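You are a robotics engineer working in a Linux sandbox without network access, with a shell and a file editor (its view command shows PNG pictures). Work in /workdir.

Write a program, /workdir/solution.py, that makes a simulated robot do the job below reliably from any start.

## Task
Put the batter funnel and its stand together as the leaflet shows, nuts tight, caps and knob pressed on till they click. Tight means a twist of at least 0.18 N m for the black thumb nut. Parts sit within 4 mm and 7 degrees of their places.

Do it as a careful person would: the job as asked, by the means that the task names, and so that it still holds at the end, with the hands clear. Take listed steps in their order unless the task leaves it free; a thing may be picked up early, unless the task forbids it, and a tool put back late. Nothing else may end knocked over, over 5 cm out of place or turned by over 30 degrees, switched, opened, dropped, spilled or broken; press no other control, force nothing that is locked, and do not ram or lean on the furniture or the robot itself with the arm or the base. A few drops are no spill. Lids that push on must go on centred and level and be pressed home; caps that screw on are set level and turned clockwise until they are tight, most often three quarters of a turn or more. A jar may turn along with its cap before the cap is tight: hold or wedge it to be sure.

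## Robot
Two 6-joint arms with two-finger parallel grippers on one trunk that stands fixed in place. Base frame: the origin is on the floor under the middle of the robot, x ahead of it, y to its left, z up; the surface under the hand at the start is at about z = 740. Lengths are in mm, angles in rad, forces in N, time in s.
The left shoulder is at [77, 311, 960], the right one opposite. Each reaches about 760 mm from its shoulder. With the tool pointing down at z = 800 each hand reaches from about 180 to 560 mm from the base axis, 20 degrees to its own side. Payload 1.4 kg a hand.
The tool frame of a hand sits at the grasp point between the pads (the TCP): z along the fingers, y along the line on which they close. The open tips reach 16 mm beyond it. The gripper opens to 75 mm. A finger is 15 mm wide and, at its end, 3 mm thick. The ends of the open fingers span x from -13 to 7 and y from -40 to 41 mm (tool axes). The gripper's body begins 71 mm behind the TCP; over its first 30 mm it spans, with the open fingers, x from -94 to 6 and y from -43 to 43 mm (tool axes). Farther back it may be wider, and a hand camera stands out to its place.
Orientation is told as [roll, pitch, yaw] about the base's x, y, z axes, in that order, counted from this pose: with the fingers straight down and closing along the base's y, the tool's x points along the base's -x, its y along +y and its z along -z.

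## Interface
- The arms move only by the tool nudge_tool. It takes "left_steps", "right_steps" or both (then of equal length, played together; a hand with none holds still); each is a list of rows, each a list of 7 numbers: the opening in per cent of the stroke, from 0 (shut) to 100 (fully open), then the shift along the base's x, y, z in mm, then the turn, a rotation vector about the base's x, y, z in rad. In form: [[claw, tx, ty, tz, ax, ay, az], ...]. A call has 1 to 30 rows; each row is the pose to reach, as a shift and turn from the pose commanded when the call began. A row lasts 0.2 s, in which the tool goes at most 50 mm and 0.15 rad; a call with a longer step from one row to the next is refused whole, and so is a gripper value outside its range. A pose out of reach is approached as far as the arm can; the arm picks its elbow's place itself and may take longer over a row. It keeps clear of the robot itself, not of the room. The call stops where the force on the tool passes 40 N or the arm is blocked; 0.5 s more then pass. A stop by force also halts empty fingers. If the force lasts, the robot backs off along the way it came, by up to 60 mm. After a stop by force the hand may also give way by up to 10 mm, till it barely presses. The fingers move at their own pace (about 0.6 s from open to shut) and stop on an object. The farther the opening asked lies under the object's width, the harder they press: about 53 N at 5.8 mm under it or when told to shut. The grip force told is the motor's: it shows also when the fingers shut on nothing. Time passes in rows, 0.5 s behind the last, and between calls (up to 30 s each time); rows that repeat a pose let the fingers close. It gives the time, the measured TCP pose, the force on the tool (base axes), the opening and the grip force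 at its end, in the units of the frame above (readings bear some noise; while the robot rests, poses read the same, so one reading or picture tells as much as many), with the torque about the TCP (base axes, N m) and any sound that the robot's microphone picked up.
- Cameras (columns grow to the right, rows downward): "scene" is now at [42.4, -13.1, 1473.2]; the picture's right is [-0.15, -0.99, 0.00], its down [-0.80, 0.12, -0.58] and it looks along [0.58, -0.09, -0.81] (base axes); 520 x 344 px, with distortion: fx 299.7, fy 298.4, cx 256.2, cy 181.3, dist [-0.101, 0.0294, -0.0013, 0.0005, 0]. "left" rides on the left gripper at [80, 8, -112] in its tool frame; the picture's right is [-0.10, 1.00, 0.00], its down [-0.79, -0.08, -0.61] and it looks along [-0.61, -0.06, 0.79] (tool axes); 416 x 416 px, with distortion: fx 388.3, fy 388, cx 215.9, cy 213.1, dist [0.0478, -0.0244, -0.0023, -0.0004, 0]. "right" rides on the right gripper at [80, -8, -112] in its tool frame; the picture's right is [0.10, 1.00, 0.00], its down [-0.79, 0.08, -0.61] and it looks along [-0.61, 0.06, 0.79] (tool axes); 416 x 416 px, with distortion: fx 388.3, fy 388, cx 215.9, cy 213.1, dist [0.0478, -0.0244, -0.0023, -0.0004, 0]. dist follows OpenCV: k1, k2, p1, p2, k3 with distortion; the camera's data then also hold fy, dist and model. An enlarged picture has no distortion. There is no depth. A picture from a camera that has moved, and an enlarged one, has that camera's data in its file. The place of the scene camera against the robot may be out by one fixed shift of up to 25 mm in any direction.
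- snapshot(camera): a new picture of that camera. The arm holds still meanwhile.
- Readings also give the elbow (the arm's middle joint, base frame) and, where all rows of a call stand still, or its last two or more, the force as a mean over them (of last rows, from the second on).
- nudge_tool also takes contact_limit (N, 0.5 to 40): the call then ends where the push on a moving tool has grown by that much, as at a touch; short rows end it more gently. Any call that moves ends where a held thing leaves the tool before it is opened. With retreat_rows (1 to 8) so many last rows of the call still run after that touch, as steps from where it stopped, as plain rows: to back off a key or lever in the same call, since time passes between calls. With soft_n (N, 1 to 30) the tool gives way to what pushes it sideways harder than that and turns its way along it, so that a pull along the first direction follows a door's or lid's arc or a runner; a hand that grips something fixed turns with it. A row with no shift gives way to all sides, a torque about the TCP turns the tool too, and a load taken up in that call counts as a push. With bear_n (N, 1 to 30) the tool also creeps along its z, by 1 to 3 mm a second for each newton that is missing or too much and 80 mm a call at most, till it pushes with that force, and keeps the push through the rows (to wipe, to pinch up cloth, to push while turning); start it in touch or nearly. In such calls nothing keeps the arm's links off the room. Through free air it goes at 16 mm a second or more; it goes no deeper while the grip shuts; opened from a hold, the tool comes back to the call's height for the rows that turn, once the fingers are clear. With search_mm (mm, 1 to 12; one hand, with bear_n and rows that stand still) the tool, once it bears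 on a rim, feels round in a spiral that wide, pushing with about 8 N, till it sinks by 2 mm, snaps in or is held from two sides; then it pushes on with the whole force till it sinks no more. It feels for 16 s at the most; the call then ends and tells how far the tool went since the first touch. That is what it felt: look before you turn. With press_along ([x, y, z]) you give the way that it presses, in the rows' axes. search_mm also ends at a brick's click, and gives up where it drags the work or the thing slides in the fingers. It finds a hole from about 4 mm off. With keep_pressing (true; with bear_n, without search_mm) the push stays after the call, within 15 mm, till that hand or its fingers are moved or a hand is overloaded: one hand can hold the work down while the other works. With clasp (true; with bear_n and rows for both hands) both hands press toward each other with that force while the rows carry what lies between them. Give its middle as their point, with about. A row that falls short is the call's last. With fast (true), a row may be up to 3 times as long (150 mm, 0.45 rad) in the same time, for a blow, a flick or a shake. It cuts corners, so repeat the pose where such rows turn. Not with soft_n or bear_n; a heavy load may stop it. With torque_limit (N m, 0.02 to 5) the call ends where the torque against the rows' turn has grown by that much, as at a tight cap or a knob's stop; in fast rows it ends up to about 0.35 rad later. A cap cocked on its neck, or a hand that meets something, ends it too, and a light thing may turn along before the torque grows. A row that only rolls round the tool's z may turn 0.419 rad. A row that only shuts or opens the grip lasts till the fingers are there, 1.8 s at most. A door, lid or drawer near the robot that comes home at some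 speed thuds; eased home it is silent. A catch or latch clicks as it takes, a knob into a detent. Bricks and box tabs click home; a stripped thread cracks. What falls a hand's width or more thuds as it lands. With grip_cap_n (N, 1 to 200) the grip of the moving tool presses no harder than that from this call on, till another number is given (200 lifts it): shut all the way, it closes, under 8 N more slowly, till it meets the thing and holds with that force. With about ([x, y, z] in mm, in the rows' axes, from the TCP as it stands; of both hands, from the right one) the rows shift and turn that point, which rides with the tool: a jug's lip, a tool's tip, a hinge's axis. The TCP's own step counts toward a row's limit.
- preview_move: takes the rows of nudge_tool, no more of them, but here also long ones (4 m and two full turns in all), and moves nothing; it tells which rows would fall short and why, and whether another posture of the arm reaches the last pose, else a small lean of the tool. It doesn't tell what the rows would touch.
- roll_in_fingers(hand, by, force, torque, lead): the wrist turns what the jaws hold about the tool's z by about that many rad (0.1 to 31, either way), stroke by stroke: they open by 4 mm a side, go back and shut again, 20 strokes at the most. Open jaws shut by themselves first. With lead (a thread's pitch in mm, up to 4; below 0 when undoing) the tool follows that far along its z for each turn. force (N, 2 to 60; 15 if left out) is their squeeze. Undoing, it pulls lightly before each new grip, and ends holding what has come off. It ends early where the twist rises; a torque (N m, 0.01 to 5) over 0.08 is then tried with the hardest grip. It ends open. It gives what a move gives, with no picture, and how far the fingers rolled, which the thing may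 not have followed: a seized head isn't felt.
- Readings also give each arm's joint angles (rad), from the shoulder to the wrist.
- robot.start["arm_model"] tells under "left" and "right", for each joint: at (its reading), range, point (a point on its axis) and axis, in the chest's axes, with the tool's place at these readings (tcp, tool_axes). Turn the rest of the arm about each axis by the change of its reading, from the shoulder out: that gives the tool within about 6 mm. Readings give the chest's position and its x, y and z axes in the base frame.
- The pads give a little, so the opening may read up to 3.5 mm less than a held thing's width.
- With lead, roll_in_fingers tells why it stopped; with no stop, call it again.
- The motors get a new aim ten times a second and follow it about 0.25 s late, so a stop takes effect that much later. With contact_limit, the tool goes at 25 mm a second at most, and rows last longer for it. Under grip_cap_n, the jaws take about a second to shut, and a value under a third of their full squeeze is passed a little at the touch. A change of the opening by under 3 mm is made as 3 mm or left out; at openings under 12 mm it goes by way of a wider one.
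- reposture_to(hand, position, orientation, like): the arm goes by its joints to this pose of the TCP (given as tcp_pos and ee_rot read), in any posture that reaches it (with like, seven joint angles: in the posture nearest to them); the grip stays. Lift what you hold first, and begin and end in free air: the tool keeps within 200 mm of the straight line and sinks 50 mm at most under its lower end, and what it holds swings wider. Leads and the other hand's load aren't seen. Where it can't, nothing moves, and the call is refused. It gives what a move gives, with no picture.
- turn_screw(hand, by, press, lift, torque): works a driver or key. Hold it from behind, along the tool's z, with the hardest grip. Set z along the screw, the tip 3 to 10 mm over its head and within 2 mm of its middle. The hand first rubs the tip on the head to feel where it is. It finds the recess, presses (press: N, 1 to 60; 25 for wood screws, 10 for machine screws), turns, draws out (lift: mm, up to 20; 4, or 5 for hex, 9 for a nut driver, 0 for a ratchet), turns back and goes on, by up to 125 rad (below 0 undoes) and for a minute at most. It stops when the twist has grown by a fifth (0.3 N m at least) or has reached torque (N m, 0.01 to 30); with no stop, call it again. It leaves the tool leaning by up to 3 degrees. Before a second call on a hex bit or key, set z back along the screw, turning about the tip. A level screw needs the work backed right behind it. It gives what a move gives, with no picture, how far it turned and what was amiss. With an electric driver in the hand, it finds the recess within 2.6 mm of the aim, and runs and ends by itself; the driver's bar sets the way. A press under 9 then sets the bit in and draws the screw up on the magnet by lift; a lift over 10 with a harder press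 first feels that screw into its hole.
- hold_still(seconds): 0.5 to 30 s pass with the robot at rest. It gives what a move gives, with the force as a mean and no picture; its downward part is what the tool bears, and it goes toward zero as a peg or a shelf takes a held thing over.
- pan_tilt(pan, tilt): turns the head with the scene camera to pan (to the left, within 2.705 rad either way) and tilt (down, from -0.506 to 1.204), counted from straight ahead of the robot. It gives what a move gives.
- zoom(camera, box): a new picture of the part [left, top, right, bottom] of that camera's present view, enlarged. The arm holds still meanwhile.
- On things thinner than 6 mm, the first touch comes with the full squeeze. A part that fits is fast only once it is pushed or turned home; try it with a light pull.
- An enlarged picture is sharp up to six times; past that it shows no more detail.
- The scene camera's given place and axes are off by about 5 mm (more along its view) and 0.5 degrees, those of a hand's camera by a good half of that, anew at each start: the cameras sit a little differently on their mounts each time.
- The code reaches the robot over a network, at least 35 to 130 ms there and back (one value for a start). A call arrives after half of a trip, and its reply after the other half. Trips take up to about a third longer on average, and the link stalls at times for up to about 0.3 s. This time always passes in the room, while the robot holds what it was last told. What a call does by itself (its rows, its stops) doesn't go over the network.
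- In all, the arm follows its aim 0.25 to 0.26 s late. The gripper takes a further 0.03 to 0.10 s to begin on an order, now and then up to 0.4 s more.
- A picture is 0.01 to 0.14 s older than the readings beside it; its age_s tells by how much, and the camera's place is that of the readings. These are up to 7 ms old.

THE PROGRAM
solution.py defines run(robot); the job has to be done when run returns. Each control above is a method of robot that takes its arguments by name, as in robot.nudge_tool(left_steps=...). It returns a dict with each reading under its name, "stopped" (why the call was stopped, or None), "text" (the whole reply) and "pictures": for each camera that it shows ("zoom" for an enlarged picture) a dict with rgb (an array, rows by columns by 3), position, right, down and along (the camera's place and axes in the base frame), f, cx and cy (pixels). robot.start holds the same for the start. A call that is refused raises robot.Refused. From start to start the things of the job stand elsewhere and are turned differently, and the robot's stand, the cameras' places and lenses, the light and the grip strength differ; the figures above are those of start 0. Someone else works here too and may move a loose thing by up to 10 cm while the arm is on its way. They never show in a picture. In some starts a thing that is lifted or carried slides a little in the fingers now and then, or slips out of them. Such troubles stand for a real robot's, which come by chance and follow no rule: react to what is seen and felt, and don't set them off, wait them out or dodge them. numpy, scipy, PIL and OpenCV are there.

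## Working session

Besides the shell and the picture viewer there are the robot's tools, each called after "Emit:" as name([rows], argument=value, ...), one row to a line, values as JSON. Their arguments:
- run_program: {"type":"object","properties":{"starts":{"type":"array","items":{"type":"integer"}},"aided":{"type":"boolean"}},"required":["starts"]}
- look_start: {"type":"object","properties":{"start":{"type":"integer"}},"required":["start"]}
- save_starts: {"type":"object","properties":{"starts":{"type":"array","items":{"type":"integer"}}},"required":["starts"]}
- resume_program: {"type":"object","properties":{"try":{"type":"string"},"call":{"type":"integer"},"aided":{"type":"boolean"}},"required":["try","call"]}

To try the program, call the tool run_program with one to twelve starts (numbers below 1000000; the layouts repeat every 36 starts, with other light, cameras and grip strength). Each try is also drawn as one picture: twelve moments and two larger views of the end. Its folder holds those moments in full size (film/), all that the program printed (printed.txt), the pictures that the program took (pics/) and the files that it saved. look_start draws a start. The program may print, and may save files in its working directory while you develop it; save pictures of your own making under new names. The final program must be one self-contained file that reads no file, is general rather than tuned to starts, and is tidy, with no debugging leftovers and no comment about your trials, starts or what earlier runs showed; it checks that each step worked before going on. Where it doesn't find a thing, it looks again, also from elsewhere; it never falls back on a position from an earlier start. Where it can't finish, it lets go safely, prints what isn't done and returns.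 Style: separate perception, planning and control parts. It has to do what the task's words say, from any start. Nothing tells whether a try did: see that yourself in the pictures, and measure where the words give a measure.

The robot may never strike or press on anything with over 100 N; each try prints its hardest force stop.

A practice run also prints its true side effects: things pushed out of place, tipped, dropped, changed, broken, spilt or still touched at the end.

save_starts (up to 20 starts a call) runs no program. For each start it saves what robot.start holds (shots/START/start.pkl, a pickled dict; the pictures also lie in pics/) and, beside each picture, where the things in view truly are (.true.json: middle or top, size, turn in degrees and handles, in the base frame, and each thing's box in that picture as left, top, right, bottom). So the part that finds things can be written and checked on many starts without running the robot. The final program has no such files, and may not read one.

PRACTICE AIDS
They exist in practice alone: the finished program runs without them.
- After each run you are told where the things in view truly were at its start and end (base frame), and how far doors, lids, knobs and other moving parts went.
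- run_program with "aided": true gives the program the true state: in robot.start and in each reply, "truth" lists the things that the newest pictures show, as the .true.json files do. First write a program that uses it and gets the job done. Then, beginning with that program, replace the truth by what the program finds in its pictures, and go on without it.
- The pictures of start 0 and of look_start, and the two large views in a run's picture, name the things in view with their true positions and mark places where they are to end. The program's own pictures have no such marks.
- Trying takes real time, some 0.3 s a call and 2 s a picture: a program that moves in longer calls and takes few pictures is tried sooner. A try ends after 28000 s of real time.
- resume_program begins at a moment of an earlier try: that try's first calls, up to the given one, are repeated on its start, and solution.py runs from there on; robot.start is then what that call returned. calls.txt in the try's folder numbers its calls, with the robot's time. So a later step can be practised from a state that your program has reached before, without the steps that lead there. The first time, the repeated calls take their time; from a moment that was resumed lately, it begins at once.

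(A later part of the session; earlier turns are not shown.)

```bash
cd /workdir && ls && wc -l src/*.py && cat src/j_job.py
```

```text
build.py
dev
lg.sh
lk.py
lk2.py
lk3.py
mont.py
pics
runs
shots
show_truth.py
sol.sh
solution.py
src
start0
stats_truth.py
   251 src/a_geometry.py
   265 src/b_shapes.py
    82 src/c_kinematics.py
   170 src/d_belief.py
   253 src/e_matching.py
   346 src/f_finding.py
   243 src/g_scene.py
   339 src/h_planning.py
   292 src/i_control.py
   598 src/j_job.py
  2839 total
# ======================================================================================
# Control: getting the bearings and finding the parts
# ======================================================================================

PARKED = {"left": np.array([0.75, 0.0, 1.62, 1.23, 0, 0]), "right": np.array([-0.75, 0.0, 1.62, 1.23, 0, 0])}


class Scout:
    """Moves the arms about by free ways, and takes the cameras to where there is something to learn."""

    def __init__(self, robot):
        self.rig = Rig(robot)
        self.scene = Scene(self.rig)

    def room(self, hand, wider=0.0, others_way=()):
        """What the hand has to keep clear of, the other arm among it, now and at the poses of its way."""
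        other = self.rig.other(hand)
        q = np.array([other.tool.q, *(other.tool.joints_for(T) for T in others_way)])
        centres, radii = arm_balls(other.tool, q[joint_room(q) > -0.5], other.balls())
        return Room(hand.tool, hand.balls() + [0, 0, 0, wider], [*self.scene.obstacles(), self.scene.clutter()],
                    (np.vstack(centres), np.tile(radii, len(centres))))

    def try_to_go(self, hand, q, wider=0.0):
        corners = self.room(hand, wider).route(q)
        if corners is not None:
            hand.travel_through(corners)
        return corners is not None

    def park(self, *hands):
        for hand in (*hands, *hands):
            if np.abs(hand.tool.q - PARKED[hand.side]).max() > 0.1:
                self.try_to_go(hand, PARKED[hand.side])

    def go(self, hand, q, then=(), wider=0.0):
        """Take a free way to these joint angles; the other arm makes room for them and for the poses that follow."""
        if not joint_room(q) > 0:
            raise Trouble(f"the {hand.side} arm doesn't reach there")
        room, ahead = self.room(hand, wider), np.nan_to_num([q, *(hand.tool.joints_for(T) for T in then)])
        if gaps_between(*arm_balls(hand.tool, ahead, room.balls), *room.other).min() < 35 or not self.try_to_go(hand, q, wider):
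            self.park(self.rig.other(hand))
            if not self.try_to_go(hand, q, wider):
                raise Trouble(f"the {hand.side} arm has no free way")

    def prepare(self):
        """Find the board, the parts and the errors of cameras and arms."""
        rig, scene = self.rig, self.scene
        for hand in rig.hands:
            tips = Body(rig.belief, OPEN_FINGERTIPS, np.eye(4), FIXED, hand.tool)
            hand.travel_through([PARKED[hand.side]])
            scene.look(hand, [tips]).accept(0.35)
        if not any(self.find_plate(pan, tilt) for pan, tilt in ((0.0, 1.1), (0.2, 1.0), (-0.2, 1.0), (0.0, 1.2))):
            raise Trouble("the board with the foot plate isn't in sight")
        scene.survey()
        for hand in rig.hands:
            self.calibrate(hand)
        self.explore(KINDS.values())

    def find_plate(self, pan, tilt):
        rig, scene = self.rig, self.scene
        board = find_board(rig.turn_head(pan, tilt))
        if board is None:
            return False
        rig.base.reset(inverse(board), spread([15, 15, 3], [0.002, 0.002, 0.03]))
        return all(scene.look(rig, [scene.plate, scene.board], points).accept()
                   for points in (None, apply(scene.plate.T, PLATE.corners)))

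    def calibrate(self, hand):
        """Learn the arm's errors from views of the plate in varied postures."""
        tools, q = camera_poses(hand.tool, hand.camera.value, self.scene.plate.T[:3, 3], (300, 380, 460), (-0.2, 0.2, 0.6))
        self.park(self.rig.other(hand))
        q = q[(self.room(hand, 25).gaps(q) > 20) & (np.abs(q[:, 5]) < 1.6) & (tools[:, 2, 3] > 880)]
        seen = []
        for _ in range(9):
            if len(q) and len(seen) < 5:
                goal = q[cdist(q, seen).min(1).argmax() if seen else np.abs(q[:, 4:]).sum(1).argmin()]
                if self.try_to_go(hand, goal, 25.0 if len(seen) < 2 else 5.0) and self.scene.look(hand, [self.scene.plate]).accept(0.5):
                    seen.append(goal)
                q = q[np.abs(q - goal).max(1) > 0.2]
        if len(seen) < 3:
            raise Trouble(f"the {hand.side} camera doesn't find the plate")

    def peer(self, points, bodies, favourite=None):
        """Bring a hand's camera to where it sees these points past the bodies. Returns that hand, or None."""
        views = [(worth + 0.1 * (hand is favourite), hand, q) for hand in self.rig.hands
                 for worth, q in open_views(hand, self.room(hand), points, bodies)]
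        for _, hand, q in sorted(views, key=lambda view: -view[0])[:3]:
            self.park(self.rig.other(hand))
            hand.opening = FULL_OPENING
            if self.try_to_go(hand, q):
                return hand
        return None

    def explore(self, kinds):
        """While parts of these kinds are missing, look for them with the hands' cameras."""
        scene = self.scene
        hints = [spot for _, kind, spot in sorted(scene.hints, key=lambda hint: -hint[0]) if kind in kinds and scene.missing(kind)]
        sweep = [np.array([x, y, BOARD_Z]) for x in (-190, 190, 0) for y in (-90, 90, 270, 450, -270, -450)]
        seen = []
        for focus in hints[:3] + sweep:
            if any(map(scene.missing, kinds)) and all(np.linalg.norm(focus - other) > 50 for other in seen):
                seen.append(focus)
                hand = self.peer(focus + [(x, y, 3) for x in (-15, 15) for y in (-70, 0, 70)], scene.obstacles())
                if hand is not None:
                    scene.scan(hand, [zoom_box(hand.view(), focus, 120)])

    def study(self, part, favourite=None):
        """Check from the best side how a loose part and its neighbours lie. Returns whether a camera got there."""
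        scene = self.scene
        hand = self.peer(part.points, scene.obstacles(part), favourite)
        for other in scene.known() if hand else []:
            near = other.state == "loose" and np.linalg.norm(other.middle - part.middle) < 60
            if other is part or near and scene.in_sight(other, hand.camera.T[:3, 3]):
                scene.inspect(hand, other)
        return hand is not None

    def find(self, kind):
        """The loose parts of a kind. The large parts have to be known too, as they stand in the way."""
        scene = self.scene
        scene.recheck([part for part in scene.known() if part.state == "loose" and (part.kind is kind or part.kind.large)])
        wanted = [k for k in KINDS.values() if k.large or k is kind]
        if any(map(scene.missing, wanted)):
            self.park(*self.rig.hands)
            scene.survey()
            self.explore([k for k in wanted if k.large or not scene.loose(k)])
        if not scene.loose(kind):
            raise Trouble("it is nowhere to be seen")
        return scene.loose(kind)


# ======================================================================================
# Control: taking parts up and setting them down
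# ======================================================================================


class Porter(Scout):
    """Takes parts up, if need be by way of stopovers on the board, till a hand holds them as their place needs."""

    def reach(self, hand, part, grips, T, lift=30.0, extra=0.0, caution=1.0):
        return Reach(hand.tool, part.kind, grips, T, lift, self.scene.floors, self.scene.obstacles(part), extra, caution)

    def ways(self, parts, place, grips, with_stopovers, caution):
        """For each part: the cost of the best way to the place, its first move and the stopover where that ends."""
        awkward = np.where((grips.pitch > -0.4) & (grips.pitch < 1.7), 1.5 * np.abs(grips.pitch - place.pitch), np.inf)

        def stop(part, T, leeway=0.0, **options):
            reaches = [self.reach(hand, part, grips, T, caution=caution, **options) for hand in self.rig.hands]
            return Stop(reaches, T, leeway)

        goal = stop(parts[0], self.scene.target(place), lift=place.clear, extra=awkward)
        stopovers = [stop(parts[0], *rest) for rest in resting_places(self.scene, parts[0])] if with_stopovers else []
        for part in parts:
            start = stop(part, part.T, extra=2.0 * part.failed_grips(grips))
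            cost, hand, tool, first = cheapest_way(start, stopovers, goal, grips.row)
            if hand is not None:
                yield cost, part, self.rig.hands[hand], tool, None if first is goal else first

    def plan(self, parts, place):
        """The part to take, the hand and the tool's pose for it, and where to rest it if it can't go straight home."""
        for with_stopovers, spare, caution in LEVELS_OF_CARE:
            grips = grips_for(parts[0].kind, spare)
            ways = list(self.ways(parts, place, grips, with_stopovers, caution))
            if ways:
                cost, part, hand, tool, stopover = min(ways, key=lambda way: way[0])
                trace('plan', part.kind.name, hand.side, cost, np.degrees(np.arccos(-tool[2, 2])).round(), spare, caution, stopover is None, part.middle, np.degrees(np.arccos(part.T[2, 2].clip(-1, 1))).round())  #DEV
                hand.get_ready(grips)
                return part, hand, tool, [(stopover.T, stopover.leeway)] if stopover else []
        return None

    def plan_rescue(self, parts):
        """The like for getting a small part out of a tight spot with any grip, and resting it where there is room."""
        for part, slant, hand in itertools.product([p for p in parts if not p.kind.large], SLANTS, self.rig.hands):
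            grips = slanted_grips(part.kind, slant)
            tool = self.reach(hand, part, grips, part.T, extra=2.0 * part.failed_grips(grips), caution=0.7).best()
            if tool is not None:
                trace('plan rescue', part.kind.name, hand.side, slant, np.degrees(np.arccos(-tool[2, 2])).round(), part.middle)  #DEV
                hand.get_ready(grips)
                rests = resting_places(self.scene, part)
                return part, hand, tool, [rest for rest in rests if abs(rest[0][2, 2] - part.T[2, 2]) < 0.5] or rests
        raise Trouble("no hand can bring it to its place")

    def candidates(self, place):
        """The loose parts that can fill a place. One that lies askew at the place has to be taken first."""
        parts = self.find(KINDS[place.kind])
        return [part for part in parts if np.linalg.norm(self.scene.error(part, place)[:3]) < 20] or parts

    def fetch(self, place):
        """Get a part for this place into a hand, and return that hand."""
        for _ in range(8):
            parts = self.candidates(place)
            plan = self.plan(parts, place)
            if plan is None:
                for part in parts:
                    self.study(part)
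                parts = self.candidates(place)
                plan = self.plan(parts, place) or self.plan_rescue(parts)
            part, hand, tool, rests = plan
            if self.pick(hand, part, tool):
                if not rests:
                    return hand
                self.set_down(hand, rests)
        raise Trouble("it can't be taken as its place needs")

    def approach(self, hand, tool):
        hand.opening = hand.span
        self.go(hand, hand.tool.joints_for(way_out(tool)[-1]), [tool])

    def pick(self, hand, part, tool):
        """Look at the part from close by and take it. Returns False if it lies otherwise than was planned for."""
        kind, planned, grip = part.kind, part.T, inverse(part.T) @ tool
        hidden = not kind.large and not self.scene.in_sight(part, apply(way_out(tool)[-1], hand.camera.value[:3, 3]))
        studied = hidden and self.study(part, hand)
        if not studied:
            self.approach(hand, tool)
            self.scene.inspect(hand, part)
        if part.state != "loose":
            raise Trouble("it isn't where it was seen")
        T = kind.aligned(part.T, planned)
        check = self.reach(hand, part, grips_like(grip, hand.span), T, caution=0.3).is_free(0, 0)
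        if not check or angle_between(T[:3, 2], planned[:3, 2]) > 0.25 or np.linalg.norm((T @ grip - tool)[:3, 3]) > 15:
            return False
        if studied:
            self.approach(hand, T @ grip)
        hand.slide(way_out(T @ grip)[3:0:-1])
        hand.steer(way_out(T @ grip)[1], PAD, 25, 1.2)
        fit = self.scene.look(hand, [part], part.corners, 8, part.play([4, 4, 0.5], 0.02))
        if not fit.accept(0.3) and fit.length > 25:
            self.back_off(hand)
            raise Trouble("it has gone from between the fingers")
        tool = kind.aligned(part.T, T) @ grip
        hand.steer(moved(tool, 10 * EZ), PAD, 25, 1.2)
        hand.slide([moved(tool, 2 * EZ)], 5, free=False)
        hand.steer(tool, PAD, 25, 1.0, 2)
        hand.shut(kind.squeeze)
        trace('grip', hand.width, self.rig.reply[hand.side + '_gripper_force'])  #DEV
        hand.load, part.state = part, "held"
        part.hand_over(hand.tool, part.play(1.0, 0.03, about=apply(inverse(part.T) @ tool, PAD)))
        part.value = moved(part.value, -apply(inverse(hand.T) @ tool, PAD)[1] * EY)
        if not hand.holds:
            part.tried.append(grip)
            self.let_go(hand)
            raise Trouble("the fingers missed it")
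        hand.slide([moved(hand.T, 32 * EZ)])
        self.check_load(hand)
        return True

    def check_load(self, hand, slack=1.0):
        """Measure how the held part sits in the fingers; it may have slid or turned between the pads."""
        part = hand.load
        part.loosen(part.slip(hand, slack))
        if hand.holds:
            return self.scene.look(hand, [part], part.corners, 12, part.slip(hand, 4.0)).accept(0.4)
        raise Trouble("it has slipped out of the fingers")

    def set_down(self, hand, rests):
        """Put the held part down in the handiest of these rests, given as (pose, leeway)."""
        part = hand.load
        reaches = [self.reach(hand, part, grips_like(inverse(part.value), hand.span, leeway), T, caution=0.3) for T, leeway in rests]
        for reach in sorted(reaches, key=lambda reach: reach.least.min()):
            tool = reach.best()
            if tool is not None:
                self.go(hand, hand.tool.joints_for(moved(tool, 28 * EZ)), [tool])
                self.check_load(hand)
                self.lower_to_floor(hand, tool)
                self.let_go(hand)
                rest = part.kind.aligned(reach.part_pose, part.T)
                part.lay(part.kind.centred(rest[:3, :3], apply(reach.part_pose, part.shape.middle)), (3, 3, 1), 0.05)
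                return
        raise Trouble("there is no room to set it down")
< truncated lines 298-334 >
...3], apply(part.T, place.tip) - 6 * EZ, bodies, self.scene.blockers())[:3]:
            if self.try_to_go(helper, q):
                return [hand, helper]
        self.park(helper)
        return [hand, self.rig]

    def sight(self, eyes, part, place, jolt=None):
        """Measure the part against what it is to meet. Returns whether it was seen."""
        scene, seen = self.scene, False
        mates = [scene.fitted[name] for name in (place.carrier, *place.guides)]
        for eye in eyes:
            points, margin = part.corners, 14
            if place.lever < 50:
                mouth = apply(scene.target(place), place.tip) + (place.entry - 12) * EZ
                points, margin = [part.T[:3, 3], part.T[:3, 3] + min(part.shape.high[2], 60) * EZ, mouth], part.shape.high[0] + 14
            fit = scene.look(eye, [part, *mates], points, margin, jolt)
            seen |= (fit.score_of(part) > 0.4 or len(fit.hits.get(part, ())) < 12) and fit.accept(0.4) and fit.score_of(part) > 0.4
        return seen

    def sight_load(self, hand, eyes, place, slack):
        part = hand.load
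        if not hand.holds:
            raise Trouble("it has slipped out of the fingers")
        part.loosen(part.slip(hand, slack))
        hand.tool.forget(0.8, 1.5)
        self.scene.sway(place, slack)
        return self.sight(eyes, part, place, part.slip(hand, 4.0))

    def bring(self, hand, place):
        """Hold the part over its place and measure it there. Returns the cameras that watch it."""
        part, scene = hand.load, self.scene
        if np.linalg.norm(scene.error(part, place)[:2]) < 12 and scene.error(part, place)[2] < place.clear:
            hand.slide([moved(hand.T, (place.clear - scene.error(part, place)[2]) * EZ)])
        grips = grips_like(inverse(part.value), hand.span)
        tool = self.reach(hand, part, grips, scene.target(place), place.clear, caution=0.3).best()
        if tool is None:
            raise Trouble("this grip doesn't reach its place")
        self.go(hand, hand.tool.joints_for(moved(tool, place.clear * EZ)), [tool])
        if part.T[2, 2] < 0:
            part.reset(part.T @ part.kind.symmetries[-1], FIXED, hand.tool)
        eyes = self.watch(hand, part, place, way_out(tool)[::2])
        if not self.sight_load(hand, eyes, place, 1.0):
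            raise Trouble("it can't be made out in the fingers")
        return eyes

    def over(self, part, place, height, aside=(0, 0)):
        """The tool's pose that has the held part this high over its place."""
        return moved(self.scene.target(place, part), [*aside, height]) @ inverse(part.value)

    def insert(self, hand, place, eyes):
        """Lower the held part until it is engaged and goes no further."""
        part, depth = hand.load, min(place.entry - place.stop, 6.0)
        for aside in ASIDE:
            hand.slide([self.over(part, place, place.entry + 8)], free=False)
            hand.steer(self.over(part, place, place.entry + 6), apply(part.value, place.tip), place.lever, 1.2, 3)
            self.sight_load(hand, eyes, place, 0.3)
            hand.steer(self.over(part, place, place.entry + 2.5, aside), apply(part.value, place.tip), place.lever, 0.6)
            hand.slide([self.over(part, place, place.entry - depth - 2, aside)], 2.5, free=False)
            trace('entered', self.scene.error(part, place))  #DEV
            if self.scene.error(part, place)[2] < place.entry - depth / 2:
                for push in (2, 5, 8):
                    hand.slide([self.over(part, place, place.stop - push)], 6, free=False)
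                    self.sight_load(hand, eyes, place, 0.4)
                    trace('down', self.scene.error(part, place), self.rig.reply[hand.side + '_wrist_force'])  #DEV
                    if self.rig.clicked or self.scene.error(part, place)[2] < place.stop + 2:
                        return
        hand.slide([self.over(part, place, place.clear)], free=False)
        raise Trouble("it doesn't go in")

    def pressing_pose(self, part):
        """The hand, its pose and its point for pressing with shut fingertips on a part's top."""
        top, options = apply(part.T, part.shape.high * EZ), []
        heading, pitch = (a.ravel() for a in np.meshgrid(np.arange(18) * np.pi / 9, np.arange(0.1, 1.1, 0.1)))
        R, tip = tool_axes(heading, pitch), np.array([FINGER_BACK - 1, 0, 16])
        tools = pose(R, top - R @ tip)
        for hand in self.rig.hands:
            q = hand.tool.rough_joints_for(way_out(tools)[[0, -1]])
            room = Room(hand.tool, hand_balls(0), self.scene.obstacles(part))
            options += [(strain(q[:, k], 0.1).mean() + 160 * np.abs(hand.give_for(EZ, tip, q[0, k])).max(), hand, tools[k])
                        for k in np.flatnonzero(joint_room(q).min(0) > 0.1) if room.gaps(q[:, k]).min() > 5]
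        if not options:
            raise Trouble("no hand has room to press on it")
        return *min(options, key=lambda option: option[0])[1:], tip

    def click(self, place):
        """If the part hasn't clicked yet, press on its top with shut fingertips, a little against its lean."""
        if self.rig.clicked:
            return
        part = self.scene.fitted[place.name]
        hand, tool, tip = self.pressing_pose(part)
        hand.opening = 30.0
        self.go(hand, hand.tool.joints_for(way_out(tool)[-1]), [tool])
        eyes = self.watch(hand, part, place, [tool])
        for force, rocking in ((28, 0), (33, 3), (36, 5)):
            self.verify(eyes, part, place, place.stop, 0.35)
            top = apply(part.T, part.shape.high * EZ) - 20 * part.T[:3, 2] * [1, 1, 0]
            hand.shut(50)
            if hand.land(moved(tool, top - apply(tool, tip)), tip):
                hand.press(force, tip, rocking)
                trace('press', force, self.rig.clicked, self.rig.reply[hand.side + '_wrist_force'])  #DEV
            hand.slide([moved(hand.T, 8 * EZ)])
            hand.opening = 30.0
            self.back_off(hand)
            if self.rig.clicked:
                return
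        raise Trouble("it doesn't click")

    def turning_arc(self, part, place):
        """The hand that can turn a nut farthest in one stroke, and the tool's poses in it, told from the nut's place."""
        grips, home = turning_grips(part.kind), pose(p=self.scene.target(place)[:3, 3])
        reaches = [(hand, self.reach(hand, part, grips, home, 10.0)) for hand in self.rig.hands]
        options = [(hand, reach.arc(grip), pitch) for hand, reach in reaches for grip, pitch in enumerate(grips.pitch)]
        hand, arc, _ = max(options, key=lambda option: len(option[1]) - abs(option[2] - 0.7))
        if len(arc) < 4:
            raise Trouble("no hand has room to turn it")
        trace('arc', hand.side, len(arc), _)  #DEV
        hand.get_ready(grips)
        return hand, inverse(home) @ arc

    def stroke(self, hand, arc, firmly):
        """Grip the nut and turn it along the arc. Returns whether it resisted."""
        hand.steer(arc[0], PAD, 25, 1.2, 3, heights=0.7)
        hand.shut(50 if firmly else 18)
        if not hand.holds:
            raise Trouble("the fingers missed it")
        before, count = hand.torque[2], 10 if firmly else 2
        path = [hand.tool.joints_for(moved(between(a, b, k / count), -1 * EZ))
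                for a, b in zip(arc, arc[1:]) for k in range(1, count + 1)]
        stopped = hand.follow(path, False, expected="torque", torque_limit=0.38 if firmly else 0.12)
        resisted = stopped or hand.torque[2] - before > 0.26
        trace('stroke', firmly, len(arc), resisted, hand.torque[2] - before, hand.width, self.rig.reply[hand.side + '_wrist_force'])  #DEV
        hand.open(hand.span)
        return resisted

    def screw(self, place):
        """Turn a nut that sits on its stud, stroke by stroke, till it has twice withstood a firm twist."""
        part, scene = self.scene.fitted[place.name], self.scene
        hand, arc = self.turning_arc(part, place)

        def round_nut():
            return moved(arc, [*part.middle[:2], scene.target(place)[2, 3]])

        self.park(self.rig.other(hand))
        hand.opening = hand.span
        self.go(hand, hand.tool.joints_for(way_out(round_nut()[0])[2]), round_nut())
        resisted, tight = False, 0
        for count in range(60):
            firmly = resisted or count > 30 and count % 3 == 0
            first, steps = ((len(arc) - 4) // 2, 4) if firmly else (0, len(arc))
            here = (arc[:, :3, :3] * hand.T[:3, :3]).sum((1, 2)).argmax()
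            hand.slide(round_nut()[np.linspace(here, first, abs(here - first) + 1, dtype=int)], 30)
            scene.sway(place, 0.5)
            part.loosen(part.play([0.2, 0.2, 0.5], 0.003))
            self.sight([hand], part, place)
            resisted = self.stroke(hand, round_nut()[first:first + steps], firmly)
            tight = tight + 1 if resisted and firmly else 0
            part.value = moved(part.value, -np.clip(scene.error(part, place)[2], 0, steps / 24) * EZ)
            trace('nut', count, self.scene.error(part, place))  #DEV
            if tight == 2:
                self.back_off(hand)
                return self.verify([hand, self.rig], part, place, -1.5)
        raise Trouble("it doesn't get tight")

    def verify(self, eyes, part, place, height, lean=0.15):
        """Check that a part that has been let go sits at its place, at most so high. Returns its height there."""
        part.loosen(part.play(1.0, 0.02, about=place.tip))
        self.scene.sway(place, 0.5)
        if not self.sight(eyes, part, place, part.play(5.0, 0.15)):
            raise Gone("it isn't seen at its place")
        error = self.scene.error(part, place)
        trace('verify', place.name, error)  #DEV
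        if np.hypot(*error[:2]) > 3.5 + 8 * error[3] or error[2] + place.lever * error[3] > height + 3.5 or error[3] > lean:
            raise Trouble("it doesn't sit right")
        return error[2]

    def reconsider(self, place):
        """Look from two new sides at a part that was left at its place, and return how high it sits.

        If it lies askew or has gone, it no longer counts as fitted, and the height is infinite.
        """
        scene, part = self.scene, self.scene.fitted[place.name]
        self.park(*self.rig.hands)
        eyes = list(dict.fromkeys(self.watch(hand, part, place, [])[1] for hand in self.rig.hands))
        state = "missing"
        for start in (moved(scene.target(place, part), place.stop / 2 * EZ), part.T):
            if state == "missing":
                part.reset(start, part.play(1.5, 0.03, about=place.tip), scene.fitted[place.carrier])
                try:
                    return self.verify(eyes, part, place, place.stop + 1, 0.3 if place.finish == "click" else 0.15)
                except Trouble as trouble:
                    state = "missing" if isinstance(trouble, Gone) else "loose"
        scene.fitted.pop(place.name).state = state
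        return np.inf

    def seat(self, place):
        """Bring a part to its place and let it go there. One that has clicked on is never lifted again."""
        hand = next((hand for hand in self.rig.hands if hand.load), None)
        if hand is None:
            hand, self.rig.clicked = self.fetch(place), False
        part, eyes = hand.load, []
        if not self.rig.clicked:
            eyes = self.bring(hand, place)
            self.insert(hand, place, eyes)
        for force in (17, 26, 32):
            if place.finish == "click" and not self.rig.clicked:
                hand.press(force, apply(part.value, part.shape.middle))
                trace('press', force, self.rig.clicked, self.rig.reply[hand.side + '_wrist_force'])  #DEV
        self.let_go(hand, leave=False)
        self.scene.install(part, place)
        self.back_off(hand)
        if not self.rig.clicked:
            self.verify(eyes, part, place, place.stop)


# ======================================================================================
# The job
# ======================================================================================


ATTEMPTS = 12


class Job(Fitter):
    def __init__(self, robot):
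        super().__init__(robot)
        self.done = []

    def recover(self, keep_load):
        """After a trouble: find out what the hands still hold, and get them clear."""
        for hand in self.rig.hands:
            hand.relax()
            if hand.load is not None and not hand.holds:
                part = hand.load
                self.let_go(hand)
                part.state = "missing"
            elif hand.load is not None and not keep_load:
                self.set_down(hand, resting_places(self.scene, hand.load))

    def complete(self, place):
        """Fit a part, and try again after each trouble from where the work then stands."""
        self.rig.clicked = False
        for attempt in range(ATTEMPTS):
            try:
                if attempt:
                    self.recover(keep_load=attempt % 2 == 1 or self.rig.clicked)
                    if place.name in self.scene.fitted and not self.rig.clicked:
                        self.reconsider(place)
                if place.name not in self.scene.fitted:
                    self.seat(place)
                if place.finish != "rest":
                    (self.click if place.finish == "click" else self.screw)(place)
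                self.done.append(place)
                return
            except Trouble as trouble:
                print(f"{place.name}: {trouble}")
                trace('TROUBLE', place.name, trouble)  #DEV
        raise Trouble(f"the {place.name} can't be fitted")

    def mend(self):
        """Put back the caps or the knob that were heard to pop off: those that are gone first, then the highest."""
        heights = {place: self.reconsider(place) for place in self.done if place.finish == "click"}
        for place in sorted(heights, key=heights.get, reverse=True):
            self.rig.clicked = False
            if heights[place] == np.inf:
                self.done.remove(place)
                self.complete(place)
            elif self.rig.popped:
                with suppress(Trouble):
                    self.click(place)
        if self.rig.popped:
            raise Trouble("a cap has popped off and doesn't click on again")

    def finish(self):
        """Let go safely of what is still held, and take the hands away."""
        for hand in self.rig.hands:
            with suppress(Trouble):
                self.recover(keep_load=False)
            with suppress(Trouble):
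                self.park(hand)


def run(robot):
    job = Job(robot)
    try:
        job.prepare()
        for place in PLACES:
            job.complete(place)
            if job.rig.popped:
                job.mend()
    except Trouble as trouble:
        print(f"Stopped: {trouble}. Not done: " + ", ".join(p.name for p in PLACES if p not in job.done))
    else:
        print("The funnel and its stand are put together.")
    job.finish()
```

```bash
cd /workdir && cat src/h_planning.py
```

```text
# ======================================================================================
# Planning: free room, routes, grips and regrips
# ======================================================================================

SPARE_OPENING = 14.0
# Each level tells whether stopovers are allowed, how much wider than the part the fingers open, and the caution.
LEVELS_OF_CARE = ((False, 14.0, 1.0), (False, 7.0, 1.0), (True, 14.0, 1.0), (True, 7.0, 1.0), (True, 6.0, 0.6))
PAD_POINTS = np.array([(1, 0, 3), (1, 0, 6), (1, 0, 9), (1, 0, 12), (4, 0, 12.7), (-2, 0, 12.7)])
PITCH_STEP = np.radians(10)
FULL_CIRCLE = np.arange(-17, 19) * PITCH_STEP
SLANTS = (np.pi / 2, 0.35, -0.35, 1.2, -1.2, 0.75, -0.75)


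def clearance(centres, radii, bodies, far=30.0):
    """For each set of balls in a stack, the smallest gap to any of the bodies (at most far)."""
    flat, radii = centres.reshape(-1, 3), np.tile(radii, len(centres))
    gaps = np.full(len(flat), far)
    low, high = flat.min(0) - radii.max() - far, flat.max(0) + radii.max() + far
    for body in bodies:
        T, shape = body.T, body.shape
        corners = apply(T, shape.corners)
        if (corners.max(0) > low).all() and (corners.min(0) < high).all():
            local = apply(inverse(T), flat)
            outside = np.maximum(np.abs(local - shape.middle) - (shape.high - shape.middle), 0)
            near = np.flatnonzero(np.sqrt((outside * outside).sum(1)) - radii < gaps)
            if len(near):
                gaps[near] = np.minimum(gaps[near], shape.distance(local[near]) - radii[near])
    return gaps.reshape(len(centres), -1).min(1)


def arm_balls(arm, q, balls):
    """Centres and radii of the balls that ride with the tool and of those round the links, for a stack of angles."""
    T, points, axes = arm.rough_chain(q)
    shoulder, elbow, wrist, knuckle = np.moveaxis(points[:, 1:5], 1, 0)
    links = [knuckle + 62 * axes[:, 4], (knuckle + wrist) / 2, *np.linspace(wrist, elbow, 6), (shoulder + elbow) / 2]
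    return (np.concatenate([apply(T, balls[:, :3]), np.stack(links, 1)], 1),
            np.r_[balls[:, 3], np.full(len(links), 44.0)])


def gaps_between(centres, radii, other_centres, other_radii):
    """For each set of balls in a stack, the smallest gap to one other set of balls."""
    gaps = cdist(centres.reshape(-1, 3), other_centres) - other_radii
    return (gaps.min(1).reshape(len(centres), -1) - radii).min(1)


class Room:
    """What one arm, with these balls riding on its tool, has to keep clear of."""

    def __init__(self, arm, balls, bodies, other=None):
        self.arm, self.balls, self.bodies, self.other = arm, balls, bodies, other

    def gaps(self, q):
        centres, radii = arm_balls(self.arm, np.asarray(q), self.balls)
        gaps = clearance(centres, radii, self.bodies)
        return gaps if self.other is None else np.minimum(gaps, gaps_between(centres, radii, *self.other) - 10)

    def route(self, goal, margin=20.0):
        """The corners of a free way in joint space from where the arm is to the goal, or None."""
        ends = np.array([self.arm.q, goal])
        end_gaps, end_tools = self.gaps(ends), self.arm.rough_chain(ends)[0]

        def free(q):
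            away = cdist(self.arm.rough_chain(q)[0][:, :3, 3], end_tools[:, :3, 3])
            return self.gaps(q) > np.minimum((end_gaps - 1.5 + 0.2 * away).min(1), margin)

        def passable(a, b):
            q = np.linspace(a, b, int(travel(a, b) / 12) + 2)
            return free(q[2::5] if len(q) > 10 else q).all() and free(q).all()

        if passable(*ends):
            return [goal]
        rng = np.random.default_rng(0)
        inward = unit((self.arm.root()[:3, 3] - end_tools[:, :3, 3]) * [1, 1, 0])
        raised = [self.arm.rough_joints_for(moved(end_tools, up * EZ + back * inward))
                  for up in (0, 35, 80, 140, 200) for back in (0, 60, 140) if up or back]
        mixed = ends[0] + rng.uniform(-0.1, 1.1, (160, 1)) * (ends[1] - ends[0])
        nodes = np.vstack(raised + [mixed + rng.normal([0, -0.3, 0, 0, 0, 0], 0.3, mixed.shape)])
        nodes = nodes[joint_room(nodes) > 0.05]
        nodes = np.vstack([ends, nodes[free(nodes)]])
        scaled = nodes * [450, 450, 350, 335, 335, 250]
        lengths = cdist(scaled, scaled) + 80
        lengths[0, 1] = lengths[1, 0] = np.inf
        known = set()
        for _ in range(250):
            before = dijkstra(lengths, indices=0, return_predecessors=True)[1]
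            path = [1]
            while path[-1] > 0:
                path.append(before[path[-1]])
            if path[-1] < 0:
                break
            for a, b in zip(path, path[1:]):
                if (a, b) not in known and not passable(nodes[a], nodes[b]):
                    lengths[a, b] = lengths[b, a] = np.inf
                    break
                known.add((a, b))
            else:
                return list(nodes[path[-2::-1]])
        return None


def strain(q, least_room):
    """A cost for postures near the joints' limits and with a stretched elbow."""
    room = joint_room(q)
    cost = 2 * np.maximum(0.9 - q[..., 2], 0) + 3 * np.maximum(0.3 - room, 0) + 0.15 * (q[..., 4:] ** 2).sum(-1)
    return np.where(room > least_room, cost, np.inf)


def way_out(T):
    """The tool's poses on leaving a part that it held at T: up first, then back to where the camera sees it."""
    back = -T[..., :3, 2]
    return np.array([moved(T, up * EZ + away * back) for up, away in ((0, 0), (10, 0), (20, 0), (20, 20), (20, 42))])


@dataclass
class Grips:
    """Poses of the tool in a part's frame. Those that differ in pitch alone follow each other in rows.

    The fingers come with the opening, and have the part if they stop between the two widths.
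    """

    T: np.ndarray
    pitch: np.ndarray
    cost: np.ndarray
    opening: float
    row: int = 1
    widths: tuple = ()


@lru_cache(None)
def grips_for(kind, spare):
    """The grips on a kind of part for fingers that open by so much more than its width. Deep ones cost least."""
    pitches = FULL_CIRCLE if kind.turns == 0 else np.arange(-3, 10) * PITCH_STEP
    poses, cost = [], []
    for (point, heading, _), pad in itertools.product(kind.holds, PAD_POINTS[:4] if kind.large else PAD_POINTS):
        R = tool_axes(heading, pitches)
        poses.append(pose(R, point - R @ pad))
        cost += [0.012 * (pad[2] - 3) ** 2 + 0.1 * abs(pad[0] - 1)] * len(pitches)
    poses, opening = np.concatenate(poses), min(kind.width + spare, FULL_OPENING)
    balls = hand_balls(round(opening))
    cost = np.where(clearance(apply(poses, balls[:, :3]), balls[:, 3], [Solid(kind.shape)]) > 1.5, cost, np.inf)
    return Grips(poses, np.resize(pitches, len(poses)), cost, opening, len(pitches), (kind.width - 5, kind.width + 5))


def slanted_grips(kind, slant):
    """Grips that close across a small part at a slant, or along its axis. They serve to get it out of a tight spot."""
    R = turning(EX, slant) @ tool_axes(0.0, FULL_CIRCLE)
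    across = (kind.shape.skin - kind.shape.middle) @ R[0, :, 1]
    middle = kind.shape.middle + R[0, :, 1] * (across.max() + across.min()) / 2
    poses = np.concatenate([pose(R, middle - R @ pad) for pad in PAD_POINTS[2:]])
    return Grips(poses, np.resize(FULL_CIRCLE, len(poses)), np.zeros(len(poses)), np.ptp(across) + 7,
                 widths=(6, np.ptp(across) + 3))


def turning_grips(kind):
    """Grips on a nut that is home, so high that the fingertips stay clear of what is under it."""
    pitches = np.arange(2, 7) * PITCH_STEP
    R = tool_axes(0.0, pitches)
    return replace(grips_for(kind, SPARE_OPENING), T=pose(R, 10.5 * EZ - R @ [3.5, 0, 12.2]), pitch=pitches, cost=0 * pitches)


def grips_like(T, opening, leeway=0.0):
    """The grip T, and what it would be if the part were turned between the pads by up to the leeway."""
    turns = np.linspace(-leeway, leeway, 7) if leeway > 0.05 else np.zeros(1)
    poses = T @ pose(p=PAD) @ pose(turning(EY, turns)) @ pose(p=-PAD)
    return Grips(poses, 0 * turns, 5 * np.abs(turns), opening)


class Reach:
    """What each grip costs one arm on a part in a given pose. Collisions are checked in full only on demand.

    Plans are made with full caution, so that the moves, checked with less, still find room.
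    """

    def __init__(self, arm, kind, grips, T, lift, floors, bodies, extra, caution):
        self.arm, self.part_pose = arm, T
        self.least_room, self.least_gap = 0.1 * caution, 2.6 * caution - 1.6
        shut = hand_balls(round(kind.width))
        self.room = Room(arm, np.vstack([hand_balls(round(grips.opening)), shut[shut[:, 2] > 0]]), bodies)
        self.tools = (T @ kind.symmetries) @ grips.T[:, None]
        self.cost = np.full(self.tools.shape[:2], np.inf)
        self.cost[:] = (grips.cost + extra)[:, None]
        self.cost[self.tools[..., 2, 2] > 0.3] = np.inf
        for rise in (0, lift):
            left = np.isfinite(self.cost)
            self.cost[left] += strain(arm.rough_joints_for(moved(self.tools[left], rise * EZ)), self.least_room) / 2
        left = np.isfinite(self.cost)
        if left.any():
            balls = self.room.balls[ConvexHull(self.room.balls[:, :3]).vertices]
            low = clearance(apply(self.tools[left], balls[:, :3]), balls[:, 3], floors, far=2.0) < self.least_gap
            self.cost[left] += np.where(low, np.inf, 0)
        self.checked = np.zeros(len(self.cost), bool)

    @property
    def least(self):
        return self.cost.min(1)

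    def check(self, grip):
        self.checked[grip] = True
        turns = np.flatnonzero(np.isfinite(self.cost[grip]))
        if len(turns) == 0:
            return
        q = self.arm.rough_joints_for(way_out(self.tools[grip, turns]))
        gaps = np.where(joint_room(q) > self.least_room / 2, self.room.gaps(np.nan_to_num(q).reshape(-1, 6)).reshape(len(q), -1), -9)
        tight = 0.25 * np.maximum(4 - gaps[0], 0) + 0.15 * np.maximum(10 - gaps[2:].min(0), 0)
        self.cost[grip, turns] += np.where(gaps.min(0) > self.least_gap, tight, np.inf)

    def is_free(self, grip, turn):
        self.check(grip)
        return np.isfinite(self.cost[grip, turn])

    def tool(self, grip):
        return self.tools[grip, self.cost[grip].argmin()]

    def arc(self, grip):
        """The longest run of the grip's free tool poses round the part, clockwise, that the joints can follow."""
        self.check(grip)
        free = np.isfinite(self.cost[grip])
        q = self.arm.rough_joints_for(self.tools[grip])
        joined = free & np.roll(free, 1) & (np.abs(q - np.roll(q, 1, 0)).max(1) < 0.6)
        runs = [[k, *(j - 1 for j in itertools.takewhile(joined.__getitem__, range(k, k - 16, -1)))]
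                for k in np.flatnonzero(free)]
        return self.tools[grip, max(runs, key=len, default=[])]

    def best(self):
        """The tool's pose for the cheapest grip that is free, or None."""
        while np.isfinite(self.least.min()):
            grip = self.least.argmin()
            if self.checked[grip]:
                return self.tool(grip)
            self.check(grip)
        return None


@dataclass
class Stop:
    """A pose on a part's way to its place, with each hand's reach there."""

    reaches: list
    T: np.ndarray
    leeway: float = 0.0

    def taking(self):
        return np.concatenate([reach.least for reach in self.reaches])

    def leaving(self, row):
        """For each grip: the cost of letting the part go here, and the grip whose tool pose serves for it."""
        costs, steps = self.taking(), int(self.leeway / PITCH_STEP)
        index, shifts = np.arange(len(costs)), np.arange(-steps, steps + 1)[:, None]
        near = index - index % row + (index + shifts) % row
        options = costs[near] + 5 * PITCH_STEP * np.abs(shifts)
        return options.min(0), near[options.argmin(0), index]


def cheapest_way(start, stopovers, goal, row):
    """The cost and the first move (hand's number, tool's pose, next stop) of the best way through up to two stopovers."""
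    stops = [start, *stopovers, goal]
    takes, leaves = [s.taking() for s in stops], [s.leaving(row) for s in stops]
    count = len(takes[0]) // len(start.reaches)
    moves = np.array([(take + [cost for cost, _ in leaves]).min(1) for take in takes]) + 6.0
    for _ in range(400):
        total = moves[0, :, None] + moves + moves[:, -1]
        np.fill_diagonal(total, moves[0] + moves[:, -1])
        total[[0, -1]] = total[:, [0, -1]] = np.inf
        total[-1, -1] = moves[0, -1]
        if not np.isfinite(total.min()):
            break
        path = list(dict.fromkeys([0, *np.unravel_index(total.argmin(), total.shape), len(stops) - 1]))
        grips = [(takes[a] + leaves[b][0]).argmin() for a, b in zip(path, path[1:])]
        used = [use for a, b, g in zip(path, path[1:], grips) for use in ((a, g), (b, leaves[b][1][g]))]
        unchecked = [(i, g) for i, g in dict.fromkeys(used) if not stops[i].reaches[g // count].checked[g % count]]
        if not unchecked:
            hand = grips[0] // count
            return total.min(), hand, start.reaches[hand].tool(grips[0] % count), stops[path[1]]
        for i, g in unchecked:
            stops[i].reaches[g // count].check(g % count)
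            takes[i], leaves[i] = stops[i].taking(), stops[i].leaving(row)
            moves[i] = (takes[i] + [cost for cost, _ in leaves]).min(1) + 6.0
            moves[:, i] = (takes + leaves[i][0]).min(1) + 6.0
    return np.inf, None, None, None


def resting_places(scene, part):
    """Poses, each with its leeway, in which a part may be set down on the board: two roomy spots on either side."""
    kind = part.kind
    spots = np.array([(x, y, BOARD_Z + 30) for x in (-100, -50, 0, 50, 100) for y in np.arange(-380, 381, 40.0)])
    things = [body for body in scene.obstacles(part) if body not in scene.floors]
    room = clearance(spots[:, None] - [0, 0, 22], np.zeros(1), things, far=150.0) - kind.size / 2
    room = np.minimum(room, (BOARD_HALF - np.abs(spots[:, :2])).min(1) - kind.size / 2 + 15)
    worth = np.minimum(room, 50) - 0.06 * np.linalg.norm(apply(inverse(scene.rig.base.T), spots)[:, :2] - [400, 0], axis=1)
    rests = []
    for side in (1, -1):
        left = (spots[:, 1] * side > 0) & (room > 8)
        for _ in range(2):
            if left.any():
                spot = spots[np.where(left, worth, -np.inf).argmax()]
                left &= np.linalg.norm(spots - spot, axis=1) > 110
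                rests += [(kind.centred(R, [*spot[:2], BOARD_Z + kind.half_height(R)]), rest.leeway)
                          for rest in kind.rests if rest.leeway for R in kind.orientations(rest.tilt, 0.8)]
    return rests


def camera_poses(arm, mount, focus, distances, pitches):
    """Tool poses that aim the hand's camera at a point, a little beyond the fingertips, and their joint angles."""
    heading, pitch, distance = (a.ravel() for a in np.meshgrid(np.arange(20) * np.pi / 10, pitches, distances))
    R = tool_axes(heading, pitch)
    tools = pose(R, focus - R @ unit([-0.48, 0, 0.88]) * distance[:, None] - R @ mount[:3, 3])
    q = arm.rough_joints_for(tools)
    return tools[joint_room(q) > 0.12], q[joint_room(q) > 0.12]


def open_views(hand, room, points, bodies):
    """Joint angles, each with its worth, at which a hand's camera looks down on these points past the bodies."""
    focus = points.mean(0)
    distances = np.array([215, 285, 365]) + np.ptp(points, axis=0).max() / 2
    tools, q = camera_poses(hand.tool, hand.camera.value, focus, distances, (-0.6, -0.3, 0.0, 0.3))
    eyes = apply(tools, hand.camera.value[:3, 3])
    return [(min(unit(eye - focus)[2], 0.85) * unhidden(points, eye, bodies).mean() ** 2 - np.linalg.norm(eye - focus) / 2000, angles)
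            for eye, angles, gap in zip(eyes, q, room.gaps(q) if len(q) else []) if gap > 22]


def side_views(hand, room, first_eye, focus, bodies, blockers):
    """Joint angles, the best first, at which a hand's camera adds most to another eye's view of bodies at a point."""
    tools, q = camera_poses(hand.tool, hand.camera.value, focus, (235, 290, 360, 450), (-0.1, 0.2, 0.5, 0.8))
    if len(q) == 0:
        return []
    eyes = apply(tools, hand.camera.value[:3, 3])
    rays, distance = unit(focus - eyes), np.linalg.norm(focus - eyes, axis=1)
    worth = (1 - (rays @ unit(focus - first_eye)) ** 2) / np.sqrt(distance) * np.exp(-0.1 * np.abs(q - hand.tool.q).max(1))
    worth *= room.gaps(q) > 22
    blockers, ranked = [b for b in blockers if b is not hand and b not in hand.limbs], []
    for k in [k for k in np.argsort(-worth)[:45] if worth[k] > 0]:
        shares = []
        for body in bodies:
            rows = body.shape.edges(apply(inverse(body.T), eyes[k]), 3.0)
            X = apply(body.T, rows[:, :3] + 0.25 * rows[:, 6:9])
            X = X[np.linalg.norm(X - focus, axis=1) < 22 + bodies[0].shape.high[1]]
            shares.append(unhidden(X[::len(X) // 150 + 1], eyes[k], blockers).mean() if len(X) else 1)
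        ranked.append((worth[k] * min(shares), k))
    return [q[k] for value, k in sorted(ranked, reverse=True) if value > 0]
```

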